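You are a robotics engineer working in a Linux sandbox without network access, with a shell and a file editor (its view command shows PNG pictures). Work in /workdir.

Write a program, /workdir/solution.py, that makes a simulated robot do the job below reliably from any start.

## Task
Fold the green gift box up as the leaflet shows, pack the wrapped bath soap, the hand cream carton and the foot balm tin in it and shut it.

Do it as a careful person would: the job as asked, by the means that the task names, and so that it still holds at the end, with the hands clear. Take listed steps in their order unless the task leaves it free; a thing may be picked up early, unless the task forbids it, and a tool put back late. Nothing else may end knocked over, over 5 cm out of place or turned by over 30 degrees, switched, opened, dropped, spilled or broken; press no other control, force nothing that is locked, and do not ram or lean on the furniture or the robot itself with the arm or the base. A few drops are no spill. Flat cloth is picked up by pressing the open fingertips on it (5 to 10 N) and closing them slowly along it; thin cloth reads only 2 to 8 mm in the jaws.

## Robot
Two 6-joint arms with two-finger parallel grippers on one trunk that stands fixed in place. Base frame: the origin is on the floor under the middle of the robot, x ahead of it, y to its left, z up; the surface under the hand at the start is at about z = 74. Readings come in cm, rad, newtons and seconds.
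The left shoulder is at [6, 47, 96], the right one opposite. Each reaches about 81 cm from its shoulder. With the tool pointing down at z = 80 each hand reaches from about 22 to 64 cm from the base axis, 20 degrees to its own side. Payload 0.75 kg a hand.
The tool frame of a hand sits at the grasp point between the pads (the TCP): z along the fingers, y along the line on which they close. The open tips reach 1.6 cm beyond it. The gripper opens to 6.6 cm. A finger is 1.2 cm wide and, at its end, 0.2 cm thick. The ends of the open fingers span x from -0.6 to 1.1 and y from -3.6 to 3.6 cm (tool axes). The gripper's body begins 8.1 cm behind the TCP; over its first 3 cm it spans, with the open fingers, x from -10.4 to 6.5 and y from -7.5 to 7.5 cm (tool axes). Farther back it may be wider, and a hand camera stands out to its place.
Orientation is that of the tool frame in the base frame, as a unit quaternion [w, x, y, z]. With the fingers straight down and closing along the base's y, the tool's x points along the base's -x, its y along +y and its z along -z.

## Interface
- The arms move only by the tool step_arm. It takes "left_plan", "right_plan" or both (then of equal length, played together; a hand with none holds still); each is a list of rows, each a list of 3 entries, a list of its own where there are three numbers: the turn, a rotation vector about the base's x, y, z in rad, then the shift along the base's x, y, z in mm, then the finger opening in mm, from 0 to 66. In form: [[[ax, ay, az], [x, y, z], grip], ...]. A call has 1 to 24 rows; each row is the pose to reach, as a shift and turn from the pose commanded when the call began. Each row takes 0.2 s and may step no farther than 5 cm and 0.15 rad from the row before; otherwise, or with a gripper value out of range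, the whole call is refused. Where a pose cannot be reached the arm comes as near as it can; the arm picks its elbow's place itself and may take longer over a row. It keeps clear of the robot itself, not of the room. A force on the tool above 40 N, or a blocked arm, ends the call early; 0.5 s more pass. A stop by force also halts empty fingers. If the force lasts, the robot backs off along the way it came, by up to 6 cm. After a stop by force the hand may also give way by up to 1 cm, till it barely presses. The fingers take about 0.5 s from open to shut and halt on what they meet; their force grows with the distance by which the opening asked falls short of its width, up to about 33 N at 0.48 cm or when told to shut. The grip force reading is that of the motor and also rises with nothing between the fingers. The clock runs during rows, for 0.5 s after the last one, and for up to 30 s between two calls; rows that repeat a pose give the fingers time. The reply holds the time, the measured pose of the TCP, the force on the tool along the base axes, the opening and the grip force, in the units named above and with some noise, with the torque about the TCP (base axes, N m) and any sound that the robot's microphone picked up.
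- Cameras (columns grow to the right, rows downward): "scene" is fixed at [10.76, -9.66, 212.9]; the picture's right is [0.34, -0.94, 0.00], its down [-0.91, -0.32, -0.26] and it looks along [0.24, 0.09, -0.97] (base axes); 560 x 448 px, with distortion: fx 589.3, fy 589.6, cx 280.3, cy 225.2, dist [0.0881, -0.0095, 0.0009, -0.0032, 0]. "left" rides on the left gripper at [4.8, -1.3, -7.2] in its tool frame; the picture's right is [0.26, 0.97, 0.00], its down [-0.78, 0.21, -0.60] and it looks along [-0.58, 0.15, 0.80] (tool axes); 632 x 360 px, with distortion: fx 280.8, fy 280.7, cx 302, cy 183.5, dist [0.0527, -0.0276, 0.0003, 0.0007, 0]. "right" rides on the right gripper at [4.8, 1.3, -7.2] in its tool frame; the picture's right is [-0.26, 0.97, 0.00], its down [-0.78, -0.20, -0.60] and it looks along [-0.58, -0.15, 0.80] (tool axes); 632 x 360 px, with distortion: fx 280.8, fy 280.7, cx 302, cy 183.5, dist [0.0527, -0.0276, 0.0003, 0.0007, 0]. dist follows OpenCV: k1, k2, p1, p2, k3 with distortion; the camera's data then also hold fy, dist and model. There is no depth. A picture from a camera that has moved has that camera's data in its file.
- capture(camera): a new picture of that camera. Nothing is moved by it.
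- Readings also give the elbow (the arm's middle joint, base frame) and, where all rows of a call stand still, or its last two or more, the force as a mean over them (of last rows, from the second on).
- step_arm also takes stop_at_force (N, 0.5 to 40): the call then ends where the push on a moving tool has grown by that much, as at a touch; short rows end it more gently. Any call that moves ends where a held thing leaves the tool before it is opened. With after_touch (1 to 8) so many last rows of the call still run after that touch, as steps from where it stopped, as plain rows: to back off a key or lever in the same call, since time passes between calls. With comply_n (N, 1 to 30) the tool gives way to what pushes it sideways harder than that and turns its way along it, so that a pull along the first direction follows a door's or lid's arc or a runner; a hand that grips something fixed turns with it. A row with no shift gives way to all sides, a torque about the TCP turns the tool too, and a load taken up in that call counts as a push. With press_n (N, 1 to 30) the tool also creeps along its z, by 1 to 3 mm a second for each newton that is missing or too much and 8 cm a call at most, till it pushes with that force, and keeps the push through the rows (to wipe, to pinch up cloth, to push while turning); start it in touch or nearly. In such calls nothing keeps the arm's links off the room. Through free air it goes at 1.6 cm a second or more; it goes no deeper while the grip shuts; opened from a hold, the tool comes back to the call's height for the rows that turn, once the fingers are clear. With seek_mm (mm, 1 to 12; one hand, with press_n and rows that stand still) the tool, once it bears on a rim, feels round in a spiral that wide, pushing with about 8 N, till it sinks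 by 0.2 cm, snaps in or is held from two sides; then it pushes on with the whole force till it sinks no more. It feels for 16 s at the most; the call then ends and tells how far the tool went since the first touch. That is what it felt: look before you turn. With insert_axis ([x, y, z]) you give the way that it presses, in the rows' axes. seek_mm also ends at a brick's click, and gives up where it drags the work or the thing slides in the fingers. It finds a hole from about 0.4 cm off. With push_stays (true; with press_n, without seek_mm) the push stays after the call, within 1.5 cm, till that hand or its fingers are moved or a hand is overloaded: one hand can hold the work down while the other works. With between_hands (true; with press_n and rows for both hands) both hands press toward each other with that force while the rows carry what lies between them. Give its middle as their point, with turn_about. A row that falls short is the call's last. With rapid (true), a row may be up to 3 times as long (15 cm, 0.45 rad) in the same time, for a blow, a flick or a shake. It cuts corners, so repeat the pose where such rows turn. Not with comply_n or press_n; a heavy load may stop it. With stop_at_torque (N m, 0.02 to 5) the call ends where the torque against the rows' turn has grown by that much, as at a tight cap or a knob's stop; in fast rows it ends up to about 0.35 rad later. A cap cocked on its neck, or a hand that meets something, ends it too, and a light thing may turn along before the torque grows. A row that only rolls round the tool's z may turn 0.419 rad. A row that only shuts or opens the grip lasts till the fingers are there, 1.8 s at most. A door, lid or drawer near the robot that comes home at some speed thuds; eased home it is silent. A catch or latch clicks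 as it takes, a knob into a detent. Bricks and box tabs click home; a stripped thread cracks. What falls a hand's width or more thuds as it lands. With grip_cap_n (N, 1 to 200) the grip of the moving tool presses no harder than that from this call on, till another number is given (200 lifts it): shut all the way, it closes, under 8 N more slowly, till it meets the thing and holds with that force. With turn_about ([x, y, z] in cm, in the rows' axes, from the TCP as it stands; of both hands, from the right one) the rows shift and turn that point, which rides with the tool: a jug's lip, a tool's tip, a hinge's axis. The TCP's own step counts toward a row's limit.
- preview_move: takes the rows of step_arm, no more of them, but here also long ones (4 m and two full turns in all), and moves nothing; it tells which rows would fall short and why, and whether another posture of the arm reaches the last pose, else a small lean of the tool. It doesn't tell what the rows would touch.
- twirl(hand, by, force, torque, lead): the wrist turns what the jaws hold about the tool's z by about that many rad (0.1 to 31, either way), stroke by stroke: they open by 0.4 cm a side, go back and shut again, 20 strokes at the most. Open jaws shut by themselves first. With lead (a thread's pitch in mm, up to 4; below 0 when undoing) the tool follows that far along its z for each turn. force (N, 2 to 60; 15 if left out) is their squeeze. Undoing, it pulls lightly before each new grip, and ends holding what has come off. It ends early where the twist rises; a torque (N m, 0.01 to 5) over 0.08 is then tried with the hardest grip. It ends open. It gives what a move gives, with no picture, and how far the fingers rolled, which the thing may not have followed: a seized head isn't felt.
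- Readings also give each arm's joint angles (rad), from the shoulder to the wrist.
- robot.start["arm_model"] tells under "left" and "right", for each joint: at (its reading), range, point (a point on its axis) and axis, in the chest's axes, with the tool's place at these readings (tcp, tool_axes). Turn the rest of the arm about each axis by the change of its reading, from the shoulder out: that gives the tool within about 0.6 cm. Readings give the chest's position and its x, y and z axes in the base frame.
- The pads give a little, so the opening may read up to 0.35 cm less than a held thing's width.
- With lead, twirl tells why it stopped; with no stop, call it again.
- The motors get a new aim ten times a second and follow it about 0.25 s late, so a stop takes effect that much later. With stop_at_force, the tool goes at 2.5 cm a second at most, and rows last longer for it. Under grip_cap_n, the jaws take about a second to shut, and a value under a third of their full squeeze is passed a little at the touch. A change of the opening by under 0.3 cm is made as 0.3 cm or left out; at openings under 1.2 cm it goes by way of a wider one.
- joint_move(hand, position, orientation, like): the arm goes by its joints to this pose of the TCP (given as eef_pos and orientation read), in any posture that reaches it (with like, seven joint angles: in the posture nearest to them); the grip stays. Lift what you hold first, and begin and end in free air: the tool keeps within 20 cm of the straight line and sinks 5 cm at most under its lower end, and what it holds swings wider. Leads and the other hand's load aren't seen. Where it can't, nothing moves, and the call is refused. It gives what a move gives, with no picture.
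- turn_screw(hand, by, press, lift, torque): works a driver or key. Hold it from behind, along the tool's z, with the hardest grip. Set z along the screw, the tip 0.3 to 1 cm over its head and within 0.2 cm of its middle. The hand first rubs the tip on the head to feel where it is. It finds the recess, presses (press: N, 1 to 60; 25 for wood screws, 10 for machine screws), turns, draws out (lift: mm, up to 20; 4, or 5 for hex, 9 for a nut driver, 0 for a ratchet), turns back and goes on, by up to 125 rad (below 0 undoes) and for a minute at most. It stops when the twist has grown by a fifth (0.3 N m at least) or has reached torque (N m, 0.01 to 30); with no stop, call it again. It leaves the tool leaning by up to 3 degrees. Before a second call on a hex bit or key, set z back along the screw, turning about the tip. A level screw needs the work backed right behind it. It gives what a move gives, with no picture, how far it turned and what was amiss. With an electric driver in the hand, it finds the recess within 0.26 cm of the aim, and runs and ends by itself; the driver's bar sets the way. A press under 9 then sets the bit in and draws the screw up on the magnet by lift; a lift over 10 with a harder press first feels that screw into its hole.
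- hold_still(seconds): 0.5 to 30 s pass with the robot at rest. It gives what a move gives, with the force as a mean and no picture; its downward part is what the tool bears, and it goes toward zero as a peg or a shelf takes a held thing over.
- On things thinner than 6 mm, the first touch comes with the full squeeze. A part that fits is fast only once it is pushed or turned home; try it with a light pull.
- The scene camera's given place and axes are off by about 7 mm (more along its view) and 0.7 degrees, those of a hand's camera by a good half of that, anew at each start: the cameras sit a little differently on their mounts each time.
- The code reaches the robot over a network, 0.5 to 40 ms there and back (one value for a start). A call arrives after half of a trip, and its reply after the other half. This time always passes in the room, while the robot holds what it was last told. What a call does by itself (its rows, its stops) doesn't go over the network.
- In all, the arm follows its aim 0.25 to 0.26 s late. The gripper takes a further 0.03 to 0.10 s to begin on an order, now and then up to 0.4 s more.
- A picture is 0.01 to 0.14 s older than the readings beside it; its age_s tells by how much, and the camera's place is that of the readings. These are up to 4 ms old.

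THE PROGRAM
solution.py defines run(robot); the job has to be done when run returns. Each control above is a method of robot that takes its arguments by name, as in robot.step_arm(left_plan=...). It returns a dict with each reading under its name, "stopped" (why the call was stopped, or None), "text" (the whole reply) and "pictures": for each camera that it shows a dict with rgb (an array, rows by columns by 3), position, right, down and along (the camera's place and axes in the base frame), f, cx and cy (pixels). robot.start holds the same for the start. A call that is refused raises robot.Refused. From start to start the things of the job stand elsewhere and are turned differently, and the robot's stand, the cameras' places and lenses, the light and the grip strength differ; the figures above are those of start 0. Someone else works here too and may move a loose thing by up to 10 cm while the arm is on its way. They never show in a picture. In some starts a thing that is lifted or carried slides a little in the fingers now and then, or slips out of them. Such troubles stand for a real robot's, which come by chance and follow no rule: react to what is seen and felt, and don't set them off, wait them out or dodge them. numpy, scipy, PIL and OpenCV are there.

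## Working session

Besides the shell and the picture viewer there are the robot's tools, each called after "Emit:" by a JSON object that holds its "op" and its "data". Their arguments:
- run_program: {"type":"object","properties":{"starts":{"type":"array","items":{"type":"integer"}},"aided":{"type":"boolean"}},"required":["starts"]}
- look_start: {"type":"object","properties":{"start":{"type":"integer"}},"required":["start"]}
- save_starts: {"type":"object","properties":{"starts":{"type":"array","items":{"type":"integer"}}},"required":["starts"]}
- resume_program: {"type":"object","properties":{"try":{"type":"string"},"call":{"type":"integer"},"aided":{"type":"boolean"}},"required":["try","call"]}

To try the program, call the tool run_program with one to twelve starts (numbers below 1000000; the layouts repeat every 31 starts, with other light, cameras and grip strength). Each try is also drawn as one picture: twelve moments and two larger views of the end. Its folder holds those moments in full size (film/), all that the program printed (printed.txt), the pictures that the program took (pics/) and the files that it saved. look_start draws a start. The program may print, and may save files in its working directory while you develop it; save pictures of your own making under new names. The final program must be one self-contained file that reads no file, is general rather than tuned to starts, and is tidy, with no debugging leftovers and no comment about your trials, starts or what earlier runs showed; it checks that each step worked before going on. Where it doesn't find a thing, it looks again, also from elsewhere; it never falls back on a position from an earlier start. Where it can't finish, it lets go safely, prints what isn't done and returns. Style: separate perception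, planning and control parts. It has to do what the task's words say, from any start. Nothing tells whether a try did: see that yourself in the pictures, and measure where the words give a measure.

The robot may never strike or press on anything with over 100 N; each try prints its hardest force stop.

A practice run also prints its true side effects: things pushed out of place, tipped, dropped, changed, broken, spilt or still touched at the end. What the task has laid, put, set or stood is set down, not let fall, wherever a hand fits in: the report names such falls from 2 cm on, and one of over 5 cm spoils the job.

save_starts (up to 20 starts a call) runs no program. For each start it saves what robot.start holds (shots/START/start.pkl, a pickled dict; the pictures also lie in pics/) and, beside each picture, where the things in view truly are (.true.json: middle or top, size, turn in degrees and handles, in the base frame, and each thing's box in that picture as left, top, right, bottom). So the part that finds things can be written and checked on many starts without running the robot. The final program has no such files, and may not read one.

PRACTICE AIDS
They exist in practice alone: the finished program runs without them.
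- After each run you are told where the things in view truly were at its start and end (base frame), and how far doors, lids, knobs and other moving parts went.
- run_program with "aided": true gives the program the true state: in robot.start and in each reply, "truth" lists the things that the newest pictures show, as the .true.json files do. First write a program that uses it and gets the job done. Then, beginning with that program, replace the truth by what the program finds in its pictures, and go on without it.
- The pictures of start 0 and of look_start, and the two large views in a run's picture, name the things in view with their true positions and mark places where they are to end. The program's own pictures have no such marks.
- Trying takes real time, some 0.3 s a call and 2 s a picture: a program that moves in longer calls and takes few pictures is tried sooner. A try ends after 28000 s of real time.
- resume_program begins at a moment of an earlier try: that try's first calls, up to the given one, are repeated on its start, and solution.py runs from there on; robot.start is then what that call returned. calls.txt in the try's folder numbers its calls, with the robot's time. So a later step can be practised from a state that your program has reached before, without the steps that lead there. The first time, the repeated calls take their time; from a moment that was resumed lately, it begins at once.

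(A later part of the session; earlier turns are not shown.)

```bash
cd /workdir; wc -l src/*.py; cat dev/lg.sh dev/sh.sh; ls runs | tail -15
```

```text
    94 src/a_head.py
   275 src/b_model.py
   452 src/c_see.py
   524 src/d_plan.py
   196 src/e_control.py
   297 src/f_skills.py
   419 src/g_job.py
  2257 total
#!/bin/bash
# lg.sh RUN START from to
d=$(ls -d /workdir/runs/$(printf %03d $1)_*start$2)
awk -v a="== $3 " -v b="== ${4:-99} " 'index($0,a)==1{p=1} index($0,b)==1{p=0} p' $d/log.txt | grep -v "${5:- goods }" | sed -e 's/ trim\[[^]]*\][0-9.]*//g' -e 's/ *\[ */[/g' -e 's/  */ /g' -e 's/(the readings are.*//' -e 's/the force on the tool passed its limit/force/' | cut -c1-150
#!/bin/bash
d=$(ls -d /workdir/runs/$(printf %03d $1)_*start$2)
awk 'index($0,"== 17")==1{p=1} p' $d/log.txt | grep -v "plan \| goods " | sed -e 's/ trim\[[^]]*\][0-9.]*//g' -e 's/ *\[ */[/g' -e 's/  */ /g' -e 's/fw=.. iw=.. //' -e 's/lfe=.. //' -e 's/ls=.. //' -e 's/rfe=.. //' -e 's/rs=.. wt=..//' -e 's/[lr]be=.. //g' | cut -c1-170
104_start366
105_start366
106_start366
107_start352
108_start352
109_start349
109_start354
109_start355
109_start356
109_start357
109_start358
109_start361
109_start362
109_start365
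109_start366
```

```bash
cd /workdir; cat src/g_job.py
```

```text
# ---------------------------------------------------------------- the job

Crease = namedtuple('Crease', 'least aim peak limit')
CREASES = {'side': Crease(79.5, 85, 139, 140), 'wing': Crease(87, 90, 156, 168), 'flap': Crease(64, 73, 130, 150)}
EARS = ('right back ear', 'left back ear', 'right front ear', 'left front ear')
EAR_LEAST = (87, 87, 83, 83)
FRONT_HINGES = {'front wall': (0, 100), 'wall top': (0, 110), 'inner wall': (0, 115)}
LID_HINGES = {'back wall': (0, 100), 'lid': (-5, 100)}
LATCHED = {'front wall': 90, 'wall top': 86, 'inner wall': 94, 'left side': 89, 'right side': 89,
           'left front ear': 90, 'right front ear': 90}
SHUT = {'back wall': 89, 'lid': 92, 'lid flap': 87, 'left lid wing': 90, 'right lid wing': 90}
TABS = 2
WALL_TOP = (0, -8.35, 5.6)
FRONT_WORK = [(Front,), (Seat,), (Pin, 'left', (0, 3, CARD))]
RAISING_WORK = [(LidLift,), (LidPush,), (Pin, 'right', (0, 0, CARD))]
SHUTTING_WORK = [(LidPush,), (Tuck,)]


def ear_work(name):
    return [(Ear, name), (Pin, 'left', (0, 8, CARD)) if 'front' in name else (Pin, 'right', (0, -8, CARD))]


class Job(Worker):
    """The steps of the job.  Each starts from what it finds, so it can be tried again."""

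    def survey(self, pictures):
        """Find the leaflet, the table and the blank, roughly."""
        room = self.room
        for again in (False, True):
            room.leaflet = None
            views = [self.view(camera, None if again else pictures[camera]) for camera in ('scene', *HANDS)]
            room.leaflet = find_leaflet(views) or Leaflet(300, 0, 0)
            for view in views:
                view.hide(room.leaflet)
            found = search_box(views, Box(40, 10), range(-180, 180, 5))
            room.box, wrong = track_box(views[:1], found, {}, 2)
            room.table = Tabletop(views[0])
            if wrong < 0.1:
                return
            self.park(*HANDS)
        raise Trouble('the flat box is nowhere to be seen')

    def calibrate(self):
        """Measure the arms' and cameras' errors against the flat blank, and note where all things are."""
        room, shots = self.room, []
        self.look(drift=2)
        for hand in HANDS:
            self.park(OTHER[hand])
            for way in lookouts(room, hand, self.box.at(0, 2 - 6 * MIRROR[hand])):
                self.travel(hand, way, hold=2)
                picture = self.hands.capture(hand)
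                shots.append((hand, self.hands[hand].q, picture))
        self.park('right')
        if self.look(drift=2) > 1.2:
            raise Setback('the box has been moved')
        picture = self.hands.capture('scene')
        room.box, room.offsets = self.eyes.calibrate(shots, self.view('scene', picture), self.box, room.leaflet)
        for hand in HANDS:
            self.hands[hand].correct(room.offsets[hand], np.zeros(6))
        views = [self.eyes.scene_view(picture)]
        views += [self.eyes.hand_view(hand, picture, q + room.offsets[hand], 66) for hand, q, picture in shots]
        room.leaflet, room.table = find_leaflet(views[:1] + views[1::3]) or room.leaflet, Tabletop(views[0])
        for view in views:
            view.hide(room.leaflet)
        self.seek_goods(self.spot_goods(views[:1] + views[:0:-1], GOOD_SIZES))

    def bend(self, name, later):
        """Work a panel's crease till the panel stays up by itself."""
        crease, plan, hardest = CREASES[name.split()[-1]], None, 0
        peak, hinges = crease.peak, {name: (-3, 125), **{ear: (-27, 7) for ear in EARS if PANELS[ear].parent == name}}
        for stroke in range(12):
            if self.box.angles[name] >= crease.least - max(hardest - 1, 0):
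                return
            if plan is None or self.room.rate(plan) < 0.3:
                self.make_ready([[(Bend, name)], *later])
                plan = self.choose(Bend.options(self.box, name))
                self.park(OTHER[plan.hand])
                plan = self.approach(plan, lambda plan: plan.keys[0], hinges)
            reached = self.bend_once(plan, peak, (-2.5, -2, -3.2)[stroke % 3])
            self.look(plan.hand, hinges=hinges, drift=1.5)
            plan = plan.again(self.box)
            hardest += reached >= crease.limit
            if reached >= peak:
                peak = min(peak + 1.3 * max(crease.aim - self.box.angles[name], 0), crease.limit)
        raise Trouble(f'the {name} does not stay up')

    def bend_once(self, plan, peak, level):
        """One stroke on a crease, towards `peak` if the panel stands high enough; returns the angle aimed at."""
        hands, hand, arm = self.hands, plan.hand, self.hands[plan.hand]
        rest, width, tilt = max(self.box.angles[plan.name], 0), plan.width, plan.TILT
        first = level if rest < 10 else -1.
        edge = width * cos(rest) + CARD / 2 * sin(rest)
        spot = plan.crease - min(6.1 - edge, 0.8 * width) * plan.out
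        hands.go(hand, plan.way(spot + 6 * UP, first, 66), hold=0)
        tip = hands.touch(hand, plan.way(spot, first, 66), grip_cap_n=15)
        if abs(tip[2] - spot[2]) > 0.9:
            raise Setback(f'the finger did not come down beside the {plan.name}')
        gap = 10 * ((plan.crease - tip) @ plan.out + edge)
        hands.go(hand, plan.way(tip, first, 66, -22 * UP),
                 *[plan.way(tip, first, g, opening=max(g, gap)) for g in (*np.arange(62, gap - 8, -4.), gap - 9)],
                 hold=3, force_rate=8)

        tip, back = arm.at(fingertip(-plan.sign, arm.gap)), arm.gap / 10 + 0.08 - edge
        height, ways = width * sin(rest), []
        for angle in np.linspace(first, tilt, 14)[1:]:
            slope = np.degrees(np.arcsin(np.clip((height + back * sin(angle)) / width, -1, sin(max(62, rest)))))
            gap = 10 * (back * cos(angle) + width * cos(slope) + CARD / 2 * sin(slope))
            ways.append(plan.way(tip, angle, gap - np.interp(slope, [25, 45, 62], [12, 8, 0]), opening=gap))
        aimed = tilt + slope
        if slope > 52:
            aimed = min(peak, tilt + 90 + 30 * (back > 0.62 * width))
            reach = back * cos(tilt) + width * cos(aimed - tilt)
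            if aimed > tilt + 90:
                reach = back * sin(180 - aimed) / sin(180 - aimed + tilt)
            last = 10 * (reach + CARD / 2)
            ways += [plan.way(tip, tilt, g) for g in (*np.arange(gap - 3.5, last + 3, -3.5), last)]
        hands.go(hand, *ways, hold=8, grip_cap_n=15 if rest < 46 else 25)

        gaps, tip = np.linspace(min(arm.gap + 4, 65), 66, 8), arm.at(fingertip(-plan.sign, arm.gap))
        hands.go(hand, *[plan.way(tip, angle, g, -12 * UP)
                         for g, angle in zip(gaps, np.interp(range(8), [0, 3, 7], [tilt, tilt - 8, 5]))],
                 Way(force=ZERO), plan.way(tip + UP, 5, 66), plan.way(tip + 8 * UP, 0, 66), force_rate=7)
        return aimed

    def fold_ear(self, name, later, least):
        hinges, peak = {name: (-30, 125)}, Ear.PEAK
        for _ in range(4):
            if self.box.angles[name] >= least:
                return
            self.make_ready([ear_work(name), *later])
            plan = self.choose(Ear.options(self.box, name))
            self.unpin(plan.hand)
            flat = self.box.angles['front wall' if 'back' in name else 'back wall'] < 15
            self.pin(plan, [(0, -y * plan.corner[1], CARD) for y in (11.5, 4, 1)] if flat else [WALL_TOP])
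            plan = self.approach(plan.again(self.box),
                                 lambda plan: plan.way(self.box.angles[name], 30).shifted(6 * UP), hinges)
            rest = self.box.angles[name]
            side = PANELS[name].parent
            splay = (self.box.on(side, PANELS[name].crease + 2 * PANELS[side].outward)
                     - self.box.folded({side: 90}).on(side, PANELS[name].crease + 2 * PANELS[side].outward))
            self.pinch(plan.hand, plan.way(rest, 30).shifted(splay * FLAT))
            self.hands.go(plan.hand, *[plan.way(angle, 0) for angle in (*np.arange(rest, peak, 6.3), peak)], hold=10)
            self.hands.go(plan.hand, *[plan.way(angle, 0) for angle in np.linspace(peak, 90, 12)],
                          Way(gap=30), plan.way(90, 50).shifted(6 * UP))
            self.look(plan.hand, hinges={**hinges, side: (self.box.angles[side], self.box.angles[side] + 1)})
            peak = Ear.PEAK + 5
        raise Trouble(f'the {name} does not stay in')

    def fold_front(self, later):
        if self.hands.clicks < TABS:
            self.latch_front(self.bring_front_over(later))
        self.room.box, self.loose = self.box.folded(LATCHED), {}
        self.look('right')

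    def bring_front_over(self, later):
        """Leaves the right hand pinching the front wall and the inner wall; returns its plan."""
        self.make_ready([FRONT_WORK, *later])
        plan = self.choose(Front.options(self.box))
        self.unpin('right')
        self.pin(plan, [(0, y, CARD) for y in (2, 3.5, 5, 11.5)])
        for _ in range(5):
            plan = self.approach(plan.again(self.box), lambda plan: plan.keys[0], FRONT_HINGES)
            if sum(self.box.angles[name] for name in FRONT_HINGES) > 42:
                self.roll_front(plan)
                return plan
            self.crease_front(plan)
        raise Trouble('the front wall does not come up')

    def crease_front(self, plan):
        """Lift the inner wall by its edge, take it, and bend the three creases by it."""
        hands, arm = self.hands, self.hands['right']
        hands.go('right', plan.way(-22, 4, 20, 66), hold=0)
        low = hands.touch('right', plan.way(-20.6, 0, 20, 66))[2] - TABLE
        hands.go('right', plan.way(-19.55, low, 20, 66, (8, 2)), speed=0.4, force_rate=2)
        ways = []
        for angle in (*np.arange(2, 26, 2.5), *range(27, 59, 3)):
            y, z = -14.3 - 5.3 * cos(angle), 5.3 * sin(angle)
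            ways.append(plan.way(y, z + low, 20, 66, 9 * unit([-8.65 - y, 0.7 * z])))
        hands.go('right', *ways, hold=5)
        hands.go('right', Way(force=ZERO), plan.way(-21, 3 + low, 20, 66), plan.way(-21.5, 1.5 + low, 42, 45),
                 plan.way(-20.5, 0.2 + low, 42, 45))
        hands.settle('right')
        hands.go('right', plan.way(-18.6, 0.25 + low, 42, 45), plan.way(-17.1, 3 + low, 42, 45, (2, -4)), speed=0.6)
        hands.go('right', *[plan.way(-17.1, 3.2 + low, 42, gap, opening=gap + 2) for gap in (36, 27, 18, 9, 0)],
                 hold=3, grip_cap_n=200)

        def holding(wall, bent, *push):
            spot = self.box.to_local(self.box.folded({'front wall': wall, 'wall top': bent / 2, 'inner wall': bent / 2})
                                     .on('inner wall', (0, -18.23, 0)))
            return plan.way(spot[1], spot[2] + low, np.clip(90 - wall - bent, -20, 42), 0, push)

        if arm.gap > 1.2:
            keys = [(15, 30, 2, -3), (8, 60, 6, 2), (3, 90, 8, 3), (0, 100, 10, 3)]
            hands.go('right', *[holding(*key) for key in between(keys, 7)], hold=10)
            keys = [(0, 88, 0, 0), (25, 75, 2, -5), (55, 58, 4, -5), (55, 58, 4, -5), (25, 75, 0, 0)]
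            hands.go('right', *[holding(*key) for key in between(keys, 7)])
        hands.go('right', Way(gap=40, force=ZERO), Way(arm.goal.p - 4 * arm.goal.R[:, 2]), plan.keys[0])

    def roll_front(self, plan):
        """Push the front wall up with one finger while the other brings the inner wall down, and pinch both."""
        hands, arm = self.hands, self.hands['right']
        hands.go('right', plan.rolling(-21.5, 7, 48, 20), plan.rolling(-20.5, 2.6, 56, 20),
                 plan.rolling(-18.5, 2.1, 56, 20), *[plan.rolling(-18.5, 2.1, 56, gap) for gap in (30, 40, 50)])
        hands.settle('right')
        keys = [(-18.5, 2.1, 56, 50, 0, 0), (-15.3, 3.2, 57, 59, 1, 0), (-11.2, 3.7, 57, 60, 1, 0),
                (-9.6, 3.6, 55, 58, 1, 1), (-9.1, 3.4, 43, 53, 0, 3), (-9, 3.3, 30, 46, 0, 4),
                (-9, 3.3, 10, 41, 0, 6), (-9, 3.2, -10, 30, 2, 4), (-8.9, 2.9, 0, 12, 2, 0)]
        hands.go('right', *[plan.rolling(*key[:4], key[4:]) for key in between(keys, 6)], grip_cap_n=200)
        for tilt in (-12, 0):
            hands.go('right', plan.rolling(-8.85 + arm.gap / 20, 2.6, tilt, 0, (2, 0)), hold=3)
        if not 5 < arm.gap < 13 or arm.at(TIPS)[2] > TABLE + 4.3:
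            raise Setback('the inner wall did not come down')

    def latch_front(self, plan):
        """Press on the wall top and stroke the pinched walls downward till the tabs click."""
        hands = self.hands
        self.room.box = self.box.folded(LATCHED)
        self.unpin('left')
        seat = self.choose(Seat.options(self.box))
        hands.go('right', Way(force=-UP))
        high = hands['right'].goal
        for shift in (0, -0.4, 0.3):
            if hands.clicks >= TABS:
                break
            hands.go('right', Way(gap=0), hold=3, grip_cap_n=200)
            seat = self.approach(seat, lambda plan: plan.keys[0])
            tip = hands.touch('left', seat.way.shifted(shift * plan.back))
            hands.go('left', Way(tip, force=-25 * UP, point=seat.way.point), hold=2)
            for _ in range(2):
                if hands.clicks < TABS:
                    hands.go('right', Way(gap=0), hold=3, grip_cap_n=15)
                    hands.go('right', Way(high.p - UP, force=-20 * UP), speed=0.3, force_rate=4, hold=2)
                    hands.go('right', Way(gap=16, force=ZERO), force_rate=10, hold=3)
                    hands.go('right', high._replace(gap=16))
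            hands.lift_off('left', 3 * UP)
            hands.go('left', seat.keys[0], hold=0)
        hands.go('right', Way(gap=60, force=ZERO), hold=2, grip_cap_n=200)
        hands.lift_off('right', 9 * UP)
        if hands.clicks < TABS:
            raise Setback('the tabs did not click')

    def raise_lid(self, later):
        """Crease the back wall, so that it stands up with the lid."""
        hands, hinges = self.hands, {'back wall': (0, 95), 'lid': (0, 60)}
        for ear in EARS[:2]:
            self.fold_ear(ear, later, 85.5)
        for _ in range(3):
            self.make_ready([RAISING_WORK, *later])
            lift = self.choose(LidLift.options(self.box))
            self.unpin('left')
            self.pin(lift, [(0, 1, CARD), (0, -1, CARD), (0, -3, CARD)])
            lift = self.approach(lift.again(self.box), lambda plan: plan.way(plan.rest, 30).shifted(7 * UP), hinges)
            self.pinch('left', lift.way(lift.rest, 30), 11)
            hands.go('left', *[lift.way(angle, 0, 7) for angle in np.linspace(lift.rest, lift.TOP, 14)], hold=10)
            hands.go('left', *[lift.way(angle, 0, pull) for angle, pull in np.linspace((lift.TOP, 7), (30, 0), 8)],
                     Way(gap=35))
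            hands.go('left', Way(hands['left'].goal.p - 6 * hands['left'].goal.R[:, 2]), grip_cap_n=200)
            self.room.box = self.box.folded({'back wall': 30, 'lid': 3, 'lid flap': lift.flap - 4})
            self.approach(self.choose(LidPush.options(self.box)), lambda plan: plan.keys[0], hinges)
            if self.box.on('lid', (0, 30.28, 0))[2] > TABLE + 7:
                return self.unpin('right')
        raise Setback('the lid does not stay up')

    def pack(self, name):
        def targets():
            return [Good(name, *self.box.at(*PACKING[name])[:2], self.box.pose[2] + by) for by in (90, 270)]

        self.park('left')
        if self.packed:
            self.park('right')
            self.look(drift=2)
        self.spot_goods([self.view('scene')], [name, *self.packed])
        self.move_good(name, targets, into_box=True)
        self.packed.add(name)

    def repack(self):
        """Pack again what is seen outside the box or lying on another good."""
        for _ in range(4):
            self.park(*HANDS)
            self.look(drift=2)
            missing = self.spot_goods([self.view('scene')], PACKING)
            seen = [self.room.goods[name] for name in PACKING if name not in missing]
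            amiss = [good.name for i, good in enumerate(seen)
                     if np.abs(self.box.to_local(good.ring(0))).max() > 9.8
                     or any(earlier.gap_to(good) < -0.5 for earlier in seen[:i])]
            if not amiss:
                return
            self.packed.discard(amiss[0])
            self.pack(amiss[0])
        raise Trouble(f'the {amiss[0]} does not lie properly in the box')

    def shut(self):
        self.make_ready([SHUTTING_WORK])
        tuck = self.approach(self.choose(Tuck.options(self.box)), lambda plan: plan.keys[0], LID_HINGES)
        if self.box.angles['back wall'] + self.box.angles['lid'] < 160:
            self.tuck_flap(tuck, self.swing_lid(tuck))
        self.press_lid(tuck.again(self.box))
        self.room.box = self.box.folded(SHUT)
        self.park('left')
        self.travel('right', lookouts(self.room, 'right', self.box.at(0, -4))[1])
        self.look('right', hinges={'lid': (30, 94)})
        if self.box.angles['lid'] < 84:
            raise Setback('the lid has sprung open')
        self.park('right')

    def swing_lid(self, tuck):
        """While the right hand steadies the box, get the left one under the lid and bring it half way over."""
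        hands = self.hands
        tip = hands.touch('right', tuck.way(-8.4, 5.6))
        hands.go('right', Way(tip, force=-15 * UP, point=TIPS))
        push = self.approach(self.choose(LidPush.options(self.box)), lambda plan: plan.keys[0], LID_HINGES)
        wall, lid = self.box.angles['back wall'], self.box.angles['lid']
        if self.box.on('lid', (0, 30.28, 0))[2] < TABLE + 5:
            raise Setback('the lid lies too low')
        if wall + lid > 55:
            hands.go('left', *[push.straddle(50).shifted(back * push.back + up * UP)
                               for back, up in ((15, 2), (10, -1.2))], speed=2)
            hands.go('left', push.straddle(50).shifted(2.5 * push.back - 0.9 * UP), push.straddle(50, 2), speed=0.7)
        else:
            keys = [(wall, lid, 13, 2.6, 55), (50, max(lid, 10), 12, 0.2, 57), (70, max(lid, 12), 8, 0.2, 57),
                    (85, max(lid, 15), 5, 0.2, 57), (92, max(lid, 20), 4.3, 0.2, 52), (92, 50, 4.3, 0.2, 45)]
            start = push.way(*keys[0])
            hands.go('left', start.shifted(6.5 * push.back + 3.5 * UP), start, speed=2)
            hands.go('left', *[push.way(*key) for key in between(keys, 7)])
        hands.go('left', *[push.straddle(angle, 0, 3 * i) for i, angle in enumerate((50, 52, 54, 55))], hold=2)
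        hands.go('right', Way(force=ZERO), tuck.way(-13, 7.5))
        lid = find_lid(self.view('right'), self.box.folded({'back wall': 90}))
        if lid is None or lid > 72:
            raise Setback('the flap does not hang where it can be tucked in')
        self.room.box = self.box.folded({'back wall': 90, 'lid': lid})
        self.look('right')
        return push.again(self.box)

    def tuck_flap(self, tuck, push):
        """Bend the flap in with the right hand and draw it down, while the left one backs the box."""
        hands, tuck = self.hands, tuck.again(self.box)
        lid, flap = self.box.angles['lid'], self.box.angles['lid flap']
        hands.go('right', tuck.on_flap(lid, flap, 2.5), tuck.on_flap(lid, flap, 0.6))
        hands.settle('right')
        keys = between([(lid, 55, flap, 0, 9), (lid + 4, 58, 108, 8, 6), (76, 72, 106, 8, 5)], 12)
        hands.follow({'right': [tuck.on_flap(lid, flap, push=force) for lid, _, flap, force, _ in keys],
                      'left': [push.straddle(lid, 0.8 * force, down) for _, lid, _, force, down in keys]}, hold=3)
        if self.box.to_local(hands['right'].at(TIPS))[1] < -7.9:
            raise Setback('the flap did not bend in')
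        hands.follow({'right': [Way(force=ZERO), tuck.way(-11.5, 7.5)],
                      'left': [push.straddle(76, 0, 9), push.straddle(80, 0, 10)]}, speed=1, force_rate=3)

    def press_lid(self, tuck):
        """Press the lid down near its front edge, and feel that it goes all the way."""
        hands = self.hands
        hands.go('right', tuck.way(-11, 12), tuck.way(-5.5, 11.5))
        hands.go('right', tuck.way(-5.5, 5.7), tuck.way(-5.5, 5.7)._replace(force=-8 * UP), speed=0.8, hold=2)
        height = hands['right'].at(TIPS)[2] - TABLE
        if not self.parked('left'):
            hands.lift_off('left', 9 * UP, 66)
        hands.lift_off('right', 9 * UP)
        if height > 6.4:
            raise Setback('the lid does not go down')

    def steps(self, pictures):
        """What is to be done, in words and as calls."""
        def side_order():
            sides = ['left side', 'right side']
            return sorted(sides, key=lambda side: -self.room.rate_work([(Bend, side)], self.box.pose[None])[0])

        lid_parts = ('right lid wing', 'left lid wing', 'lid flap')
        works = ([ear_work(name) for name in EARS] + [FRONT_WORK] + [[(Bend, name)] for name in lid_parts]
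                 + [RAISING_WORK, SHUTTING_WORK])
        yield 'find the box', lambda: self.survey(pictures)
        yield 'measure the box and the goods', self.calibrate
        yield 'raise the first side', lambda: self.bend(side_order()[0], [[(Bend, side_order()[1])]])
        yield 'raise the second side', lambda: [self.bend(side, works) for side in side_order()]
        for i, name in enumerate(EARS):
            yield f'fold the {name} in', lambda name=name, i=i: self.fold_ear(name, works[i + 1:], EAR_LEAST[i])
        yield 'roll the front wall over the ears', lambda: self.fold_front(works[5:])
        for i, name in enumerate(lid_parts):
            yield f'fold the {name}', lambda name=name, i=i: self.bend(name, works[6 + i:])
        yield 'raise the back wall and the lid', lambda: self.raise_lid(works[9:])
        for name in PACKING:
            yield f'pack the {name}', lambda name=name: self.pack(name)
        yield 'see that the goods are in the box', self.repack
        yield 'shut the lid', self.shut

    def persist(self, step):
        """Do a step, drawing back and looking anew after each setback."""
        self.loose = {}
        for tries in range(8):
            try:
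                if tries:
                    self.recover()
                if tries and self.room.goods:
                    self.look(hinges=self.loose, drift=2)
                return step()
            except Setback as setback:
                if tries == 7:
                    raise
                print(f'Trying again: {setback}.')
                self.cramped = isinstance(setback, Cramped)


def between(keys, count):
    """`count` steps from each row of numbers to the next."""
    return np.vstack([np.linspace(a, b, count + 1)[1:] for a, b in zip(keys, keys[1:])])


def run(robot):
    job = Job(robot)
    steps = list(job.steps(robot.start['pictures']))
    for i, (_, step) in enumerate(steps):
        try:
            job.persist(step)
        except Trouble as trouble:
            print(f'Stopped: {trouble}. Not done: ' + '; '.join(words for words, _ in steps[i:]) + '.')
            try:
                job.recover()
            except Trouble as further:
                print(f'The hands could not be drawn back: {further}.')
            return
    print('The box is folded, packed and shut.')
```

```bash
cd /workdir; cat src/f_skills.py
```

```text
# ---------------------------------------------------------------- skills

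class Worker:
    """Looking, getting about, and moving the box and the goods."""

    def __init__(self, robot):
        self.hands, self.eyes, self.room = Hands(robot), Eyes(robot.start['pictures']), Room()
        self.held, self.cramped, self.loose, self.packed = None, False, {}, set()

    @property
    def box(self):
        return self.room.box

    def view(self, camera, picture=None):
        picture = picture or self.hands.capture(camera)
        if camera == 'scene':
            view = self.eyes.scene_view(picture)
        else:
            arm = self.hands[camera]
            arm.correct(arm.offsets, np.zeros(6))
            view = self.eyes.hand_view(camera, picture, arm.q + arm.offsets, arm.gap)
        if self.room.leaflet:
            view.hide(self.room.leaflet)
        return view

    def look(self, *hands, hinges=None, drift=0.8):
        """Find the box and some of its hinges anew; returns how far it was from where it was thought."""
        views, before = [self.view(camera) for camera in ('scene', *hands)], self.box
        self.loose.update(hinges or {})
        box, wrong = track_box(views, before, hinges or {}, drift)
        if wrong > 0.05:
            found = search_box(views[:1], box, before.pose[2] + np.arange(-45, 46, 5))
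            start = found if track_box(views, found, hinges or {}, 2)[1] < wrong else before
            box, wrong = track_box(views, start, hinges or {}, 2 if start is found else drift)
        if wrong > 0.25:
            raise Setback('the box does not look as it should')
        self.room.box = box
        for hand, view in zip(hands, views[1:]):
            self.hands[hand].trim_by(view.error)
        return norm(box.at(0, 10) - before.at(0, 10)) + 0.15 * abs(box.pose[2] - before.pose[2])

    def spot_goods(self, views, names, near=None):
        """Note where these goods are seen, anywhere or near a point; returns the names of those that are not."""
        def allowed(point):
            return (self.room.table.inside(point) > -6 and self.room.leaflet.distance(point) > 0
                    and (norm(point - MIDDLE) < 60 if near is None else norm(point - near) < 14))

        for view in views:
            view.hide(Outsides(self.box, view.position, *PANELS), view.green > 0.05)
        missing = []
        for name in names:
            good = next(filter(None, (find_good(view, name, allowed) for view in views)), None)
            if good:
                self.room.goods[name] = good
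            else:
                missing.append(name)
        return missing

    def seek_goods(self, names):
        """Look for goods with the scene camera, and if need be from several places with the hands."""
        missing = self.spot_goods([self.view('scene')], names)
        for hand, x, y in (('right', 38, -28), ('right', 26, -24), ('right', 52, -24), ('right', 40, -6),
                           ('right', 36, -44), ('left', 36, 6), ('left', 36, 26)):
            if not missing:
                return
            self.travel(hand, lookouts(self.room, hand, np.array([x, y, TABLE]))[0])
            missing = self.spot_goods([self.view(hand), self.view('scene')], missing)
        if missing:
            raise Trouble(f'the {missing[0]} is nowhere to be seen')

    def travel(self, hand, way, load=None, hold=1):
        """Go through free air to a waypoint, sending the other hand off if it is in the way."""
        other = self.hands[OTHER[hand]]
        route, spare = self.room.route(hand, self.hands[hand].goal, way, other.balls(), load)
        if spare < -0.5 and not other.goal.force.any() and way is not PARKING[hand] and not self.parked(other.hand):
            self.park(other.hand)
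            route, spare = self.room.route(hand, self.hands[hand].goal, way, other.balls(), load)
        if spare < -2.5:
            raise Setback(f'the {hand} hand has no clear way')
        self.hands.go(hand, *route, speed=4.5, turn_rate=0.135, by_joints=True, hold=hold)
        self.hands.take_bearings(hand)

    def parked(self, hand):
        return norm(self.hands[hand].goal.p - PARKING[hand].p) < 4

    def unpin(self, hand):
        if self.hands[hand].goal.force.any():
            self.hands.lift_off(hand, 9 * UP)

    def park(self, *hands):
        for hand in hands:
            self.unpin(hand)
            if not self.parked(hand):
                self.travel(hand, PARKING[hand])

    def choose(self, plans, beside=None):
        plan = self.room.best(plans, beside)
        if plan is None:
            raise Cramped('no hand can get at the box there')
        return plan

    def approach(self, plan, hover, hinges=None):
        """Go to `hover(plan)` and look, till the box is where the plan has it; returns the plan as it then is."""
        for _ in range(3):
            self.travel(plan.hand, hover(plan))
            moved = self.look(plan.hand, hinges=hinges)
            plan = plan.again(self.box)
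            if moved < 2:
                return plan
            if self.room.rate(plan) < 0:
                break
        raise Setback('the box has been moved')

    def pin(self, plan, spots):
        """Have the other hand hold the box down, clear of a plan's hand."""
        hand = OTHER[plan.hand]
        arm = self.hands[hand]
        if arm.goal.force.any() and apart(plan.balls(), arm.balls()).min() > 3:
            return
        self.unpin(hand)
        pins = [pin for spot in spots for pin in Pin.options(self.box, hand, spot)]
        pin = self.choose([pin for pin in pins if self.room.rate(pin) > 0 and pin.spares_box()], plan)
        pin = self.approach(pin, lambda pin: pin.keys[0])
        tip = self.hands.touch(hand, pin.way)
        if abs(tip[2] - pin.way.p[2]) > 0.8:
            raise Setback('the finger did not come down on the box')
        self.hands.go(hand, Way(tip, force=-22 * UP, point=TIPS))

    def make_ready(self, works):
        """Bring the box to where the first of the works can be done, and the goods out of its way."""
        room = self.room
        for _ in range(6):
            ease = room.rate_work(works[0], self.box.pose[None])[0]
            if ease > room.ENOUGH and not self.cramped:
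                break
            targets = room.stations(works, max(self.box.angles['left side'], self.box.angles['right side']) > 70)
            if self.cramped:
                self.cramped, targets = False, [t for t in targets if norm(t - self.box.pose) > 4]
            elif targets and ease > max(0, room.rate_work(works[0], targets[0][None])[0] - 0.5):
                break
            if not targets:
                break
            self.park(*HANDS)
            self.move_box(*room.first_haul(targets))
        plans = [self.choose(kind.options(self.box, *given)) for kind, *given in works[0]]
        self.clear_goods([plan.balls() for plan in plans])

    def move_box(self, plan, poses):
        hand, sweep = plan.hand, [self.box.moved(pose) for pose in poses[::2]]
        self.clear_goods([(box.cloud()[None, ::2], 1.) for box in sweep] + [plan.again(box).balls() for box in sweep])
        plan = self.approach(plan, lambda plan: plan.keys[0])
        poses = np.linspace(self.box.pose, poses[-1], 7)
        if isinstance(plan, Drag):
            tip = self.hands.touch(hand, plan.way)
            shift = np.r_[poses[-1, :2] - poses[0, :2], 0]
            self.hands.go(hand, Way(tip, force=-10 * UP, point=TIPS),
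                          Way(tip + shift, force=4 * unit(shift) - 10 * UP, point=TIPS), speed=1.2)
            self.hands.lift_off(hand, 8 * UP)
        else:
            self.pinch(hand, plan.way)
            ways = [plan.again(self.box.moved(pose)).way._replace(gap=0) for pose in poses]
            self.hands.go(hand, *[way.shifted(0.3 * UP) for way in ways], ways[-1], speed=1.5, turn_rate=0.06)
            self.hands.go(hand, Way(gap=30), ways[-1].shifted(8 * UP)._replace(gap=30))
        self.room.box = self.box.moved(poses[-1])
        self.look(hand, drift=2)

    def pinch(self, hand, way, force=200):
        """Come down over an edge of card and shut the fingers on it."""
        self.hands.go(hand, way.shifted(-3.5 * way.R[:, 2]), way, speed=2)
        self.hands.settle(hand)
        self.hands.go(hand, Way(gap=0), hold=2 if force > 30 else 5, grip_cap_n=force)
        if not 1.2 < self.hands[hand].gap < 6:
            raise Setback('the fingers did not take the card')

    def clear_goods(self, keep_off):
        """Put aside the goods that lie too near some sets of balls."""
        names = [name for name in GOOD_SIZES if name not in self.packed]
        if names:
            self.spot_goods([self.view('scene')], names)
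        for name in names:
            if name not in self.room.goods:
                self.seek_goods([name])
            good = self.room.goods[name]
            if min(clear_of(balls, good.cloud()).min() for balls in keep_off) < 2:
                self.park('left')
                places = self.room.waiting_places(good, keep_off)
                self.move_good(name, lambda: places)

    def move_good(self, name, targets, into_box=False):
        """Bring a good to one of `targets()` and see that it is there."""
        for _ in range(6):
            plan = self.take(name, targets, into_box)
            if plan and self.put(plan, targets if into_box else None):
                return
        raise Trouble(f'the {name} could not be moved')

    def take(self, name, targets, into_box):
        """Pick a good up; returns the plan for the rest, or None if that is to be tried again."""
        if name not in self.room.goods:
            self.seek_goods([name])
        good = self.room.goods[name]
        plan = self.room.transfer(good, targets(), into_box)
        if plan is None:
            places = self.room.waiting_places(good, [])
            if into_box and self.room.transfer(good, places):
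                self.move_good(name, lambda: places)
            else:
                self.pull_nearer(good)
            return None
        hand, arm = plan.hand, self.hands[plan.hand]
        self.travel(hand, plan.lookout)
        del self.room.goods[name]
        if self.spot_goods([self.view(hand)], [name], good.origin):
            return None
        seen = plan.again(self.room.goods[name], plan.target)
        if norm(seen.good.origin - good.origin) > 2.5 or abs(seen.good.pose[2] - plan.good.pose[2]) > 15:
            return None
        plan = seen
        self.hands.go(hand, plan.pick.shifted(3 * UP))
        self.hands.settle(hand)
        self.hands.go(hand, plan.pick, speed=1)
        if arm.at(TIPS)[2] < plan.pick.p[2] + 0.8:
            self.hands.go(hand, Way(gap=10 * good.width - 14), hold=5, grip_cap_n=15)
        if not self.grips(hand):
            self.hands.go(hand, plan.pick, plan.lookout)
            return None
        self.held = plan
        del self.room.goods[name]
        self.hands.go(hand, plan.pick.shifted(8.5 * UP)._replace(gap=None), hold=0)
        return plan

    def grips(self, hand):
        arm = self.hands[hand]
        return arm.squeeze > 4 and arm.gap > arm.goal.gap + 2

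    def put(self, plan, targets):
        """Set the held good down; returns whether it is then seen in its place."""
        hand, name = plan.hand, plan.good.name
        gap = self.hands[hand].goal.gap
        if self.grips(hand):
            self.travel(hand, plan.entry.shifted(8.5 * UP)._replace(gap=gap), plan.load)
        if targets and self.grips(hand):
            self.look(hand)
            plan = plan.again(plan.good, targets()[0])
            self.hands.go(hand, plan.entry.shifted(7 * UP)._replace(gap=gap))
            self.hands.settle(hand)
            self.hands.go(hand, plan.entry.shifted(3.2 * UP)._replace(gap=gap))
        if not self.grips(hand):
            self.held = None
            self.hands.go(hand, Way(self.hands[hand].goal.p + 3 * UP, gap=plan.place.gap))
            return False
        self.hands.settle(hand)
        self.set_down(hand, plan.entry, plan.place)
        self.hands.go(hand, plan.place.shifted(7 * UP),
                      plan.place.shifted(9 * UP + 2.5 * plan.place.R[:, 0] * FLAT)._replace(gap=66))
        if self.spot_goods([self.view(hand)], [name], plan.target.origin):
            self.park(hand)
            self.seek_goods([name])
        return norm(self.room.goods[name].origin - plan.target.origin) < (2.3 if targets else 3)

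    def set_down(self, hand, entry, way):
        shut = way._replace(gap=None)
        self.hands.go(hand, entry.shifted(UP)._replace(gap=None), speed=1.5)
        self.hands.go(hand, shut.shifted(0.8 * UP), shut, shut._replace(force=-4 * UP), speed=0.5)
        self.hands.go(hand, Way(self.hands[hand].pose()[0], gap=way.gap, force=ZERO), hold=2)
        self.held = None

    def pull_nearer(self, good):
        """Slide a good that no hand can take, with the shut fingers on its top."""
        hand, start, end = self.room.pull(good)
        self.travel(hand, start.shifted(8 * UP))
        self.spot_goods([self.view(hand)], [good.name], good.origin)
        moved = self.room.goods.pop(good.name).origin - good.origin
        if norm(moved) < 2.5:
            tip, shift = self.hands.touch(hand, start.shifted(moved)), end.p - start.p
            self.hands.go(hand, Way(tip + shift, force=3 * unit(shift) - 6 * UP, point=TIPS), speed=1)
            self.hands.lift_off(hand, 8 * UP)
        self.park(hand)

    def recover(self):
        """After a setback: put down what is held, let go and draw both hands back."""
        if self.held:
            hand, arm = self.held.hand, self.hands[self.held.hand]
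            if self.grips(hand):
                self.travel(hand, self.held.pick.shifted(8.5 * UP)._replace(gap=arm.goal.gap), self.held.load)
                self.set_down(hand, self.held.pick, self.held.pick)
            self.held = None
        for hand in HANDS:
            arm = self.hands[hand]
            if not self.parked(hand):
                self.hands.go(hand, Way(arm.pose()[0], gap=min(arm.gap + 20, 66), force=ZERO), grip_cap_n=200)
                back = arm.goal.shifted(3 * UP - 5 * arm.goal.R[:, 2])
                if self.room.ease(hand, back.p, back.R, back.gap) > -1:
                    self.hands.go(hand, back, speed=2, hold=0)
        self.park(*HANDS)
```

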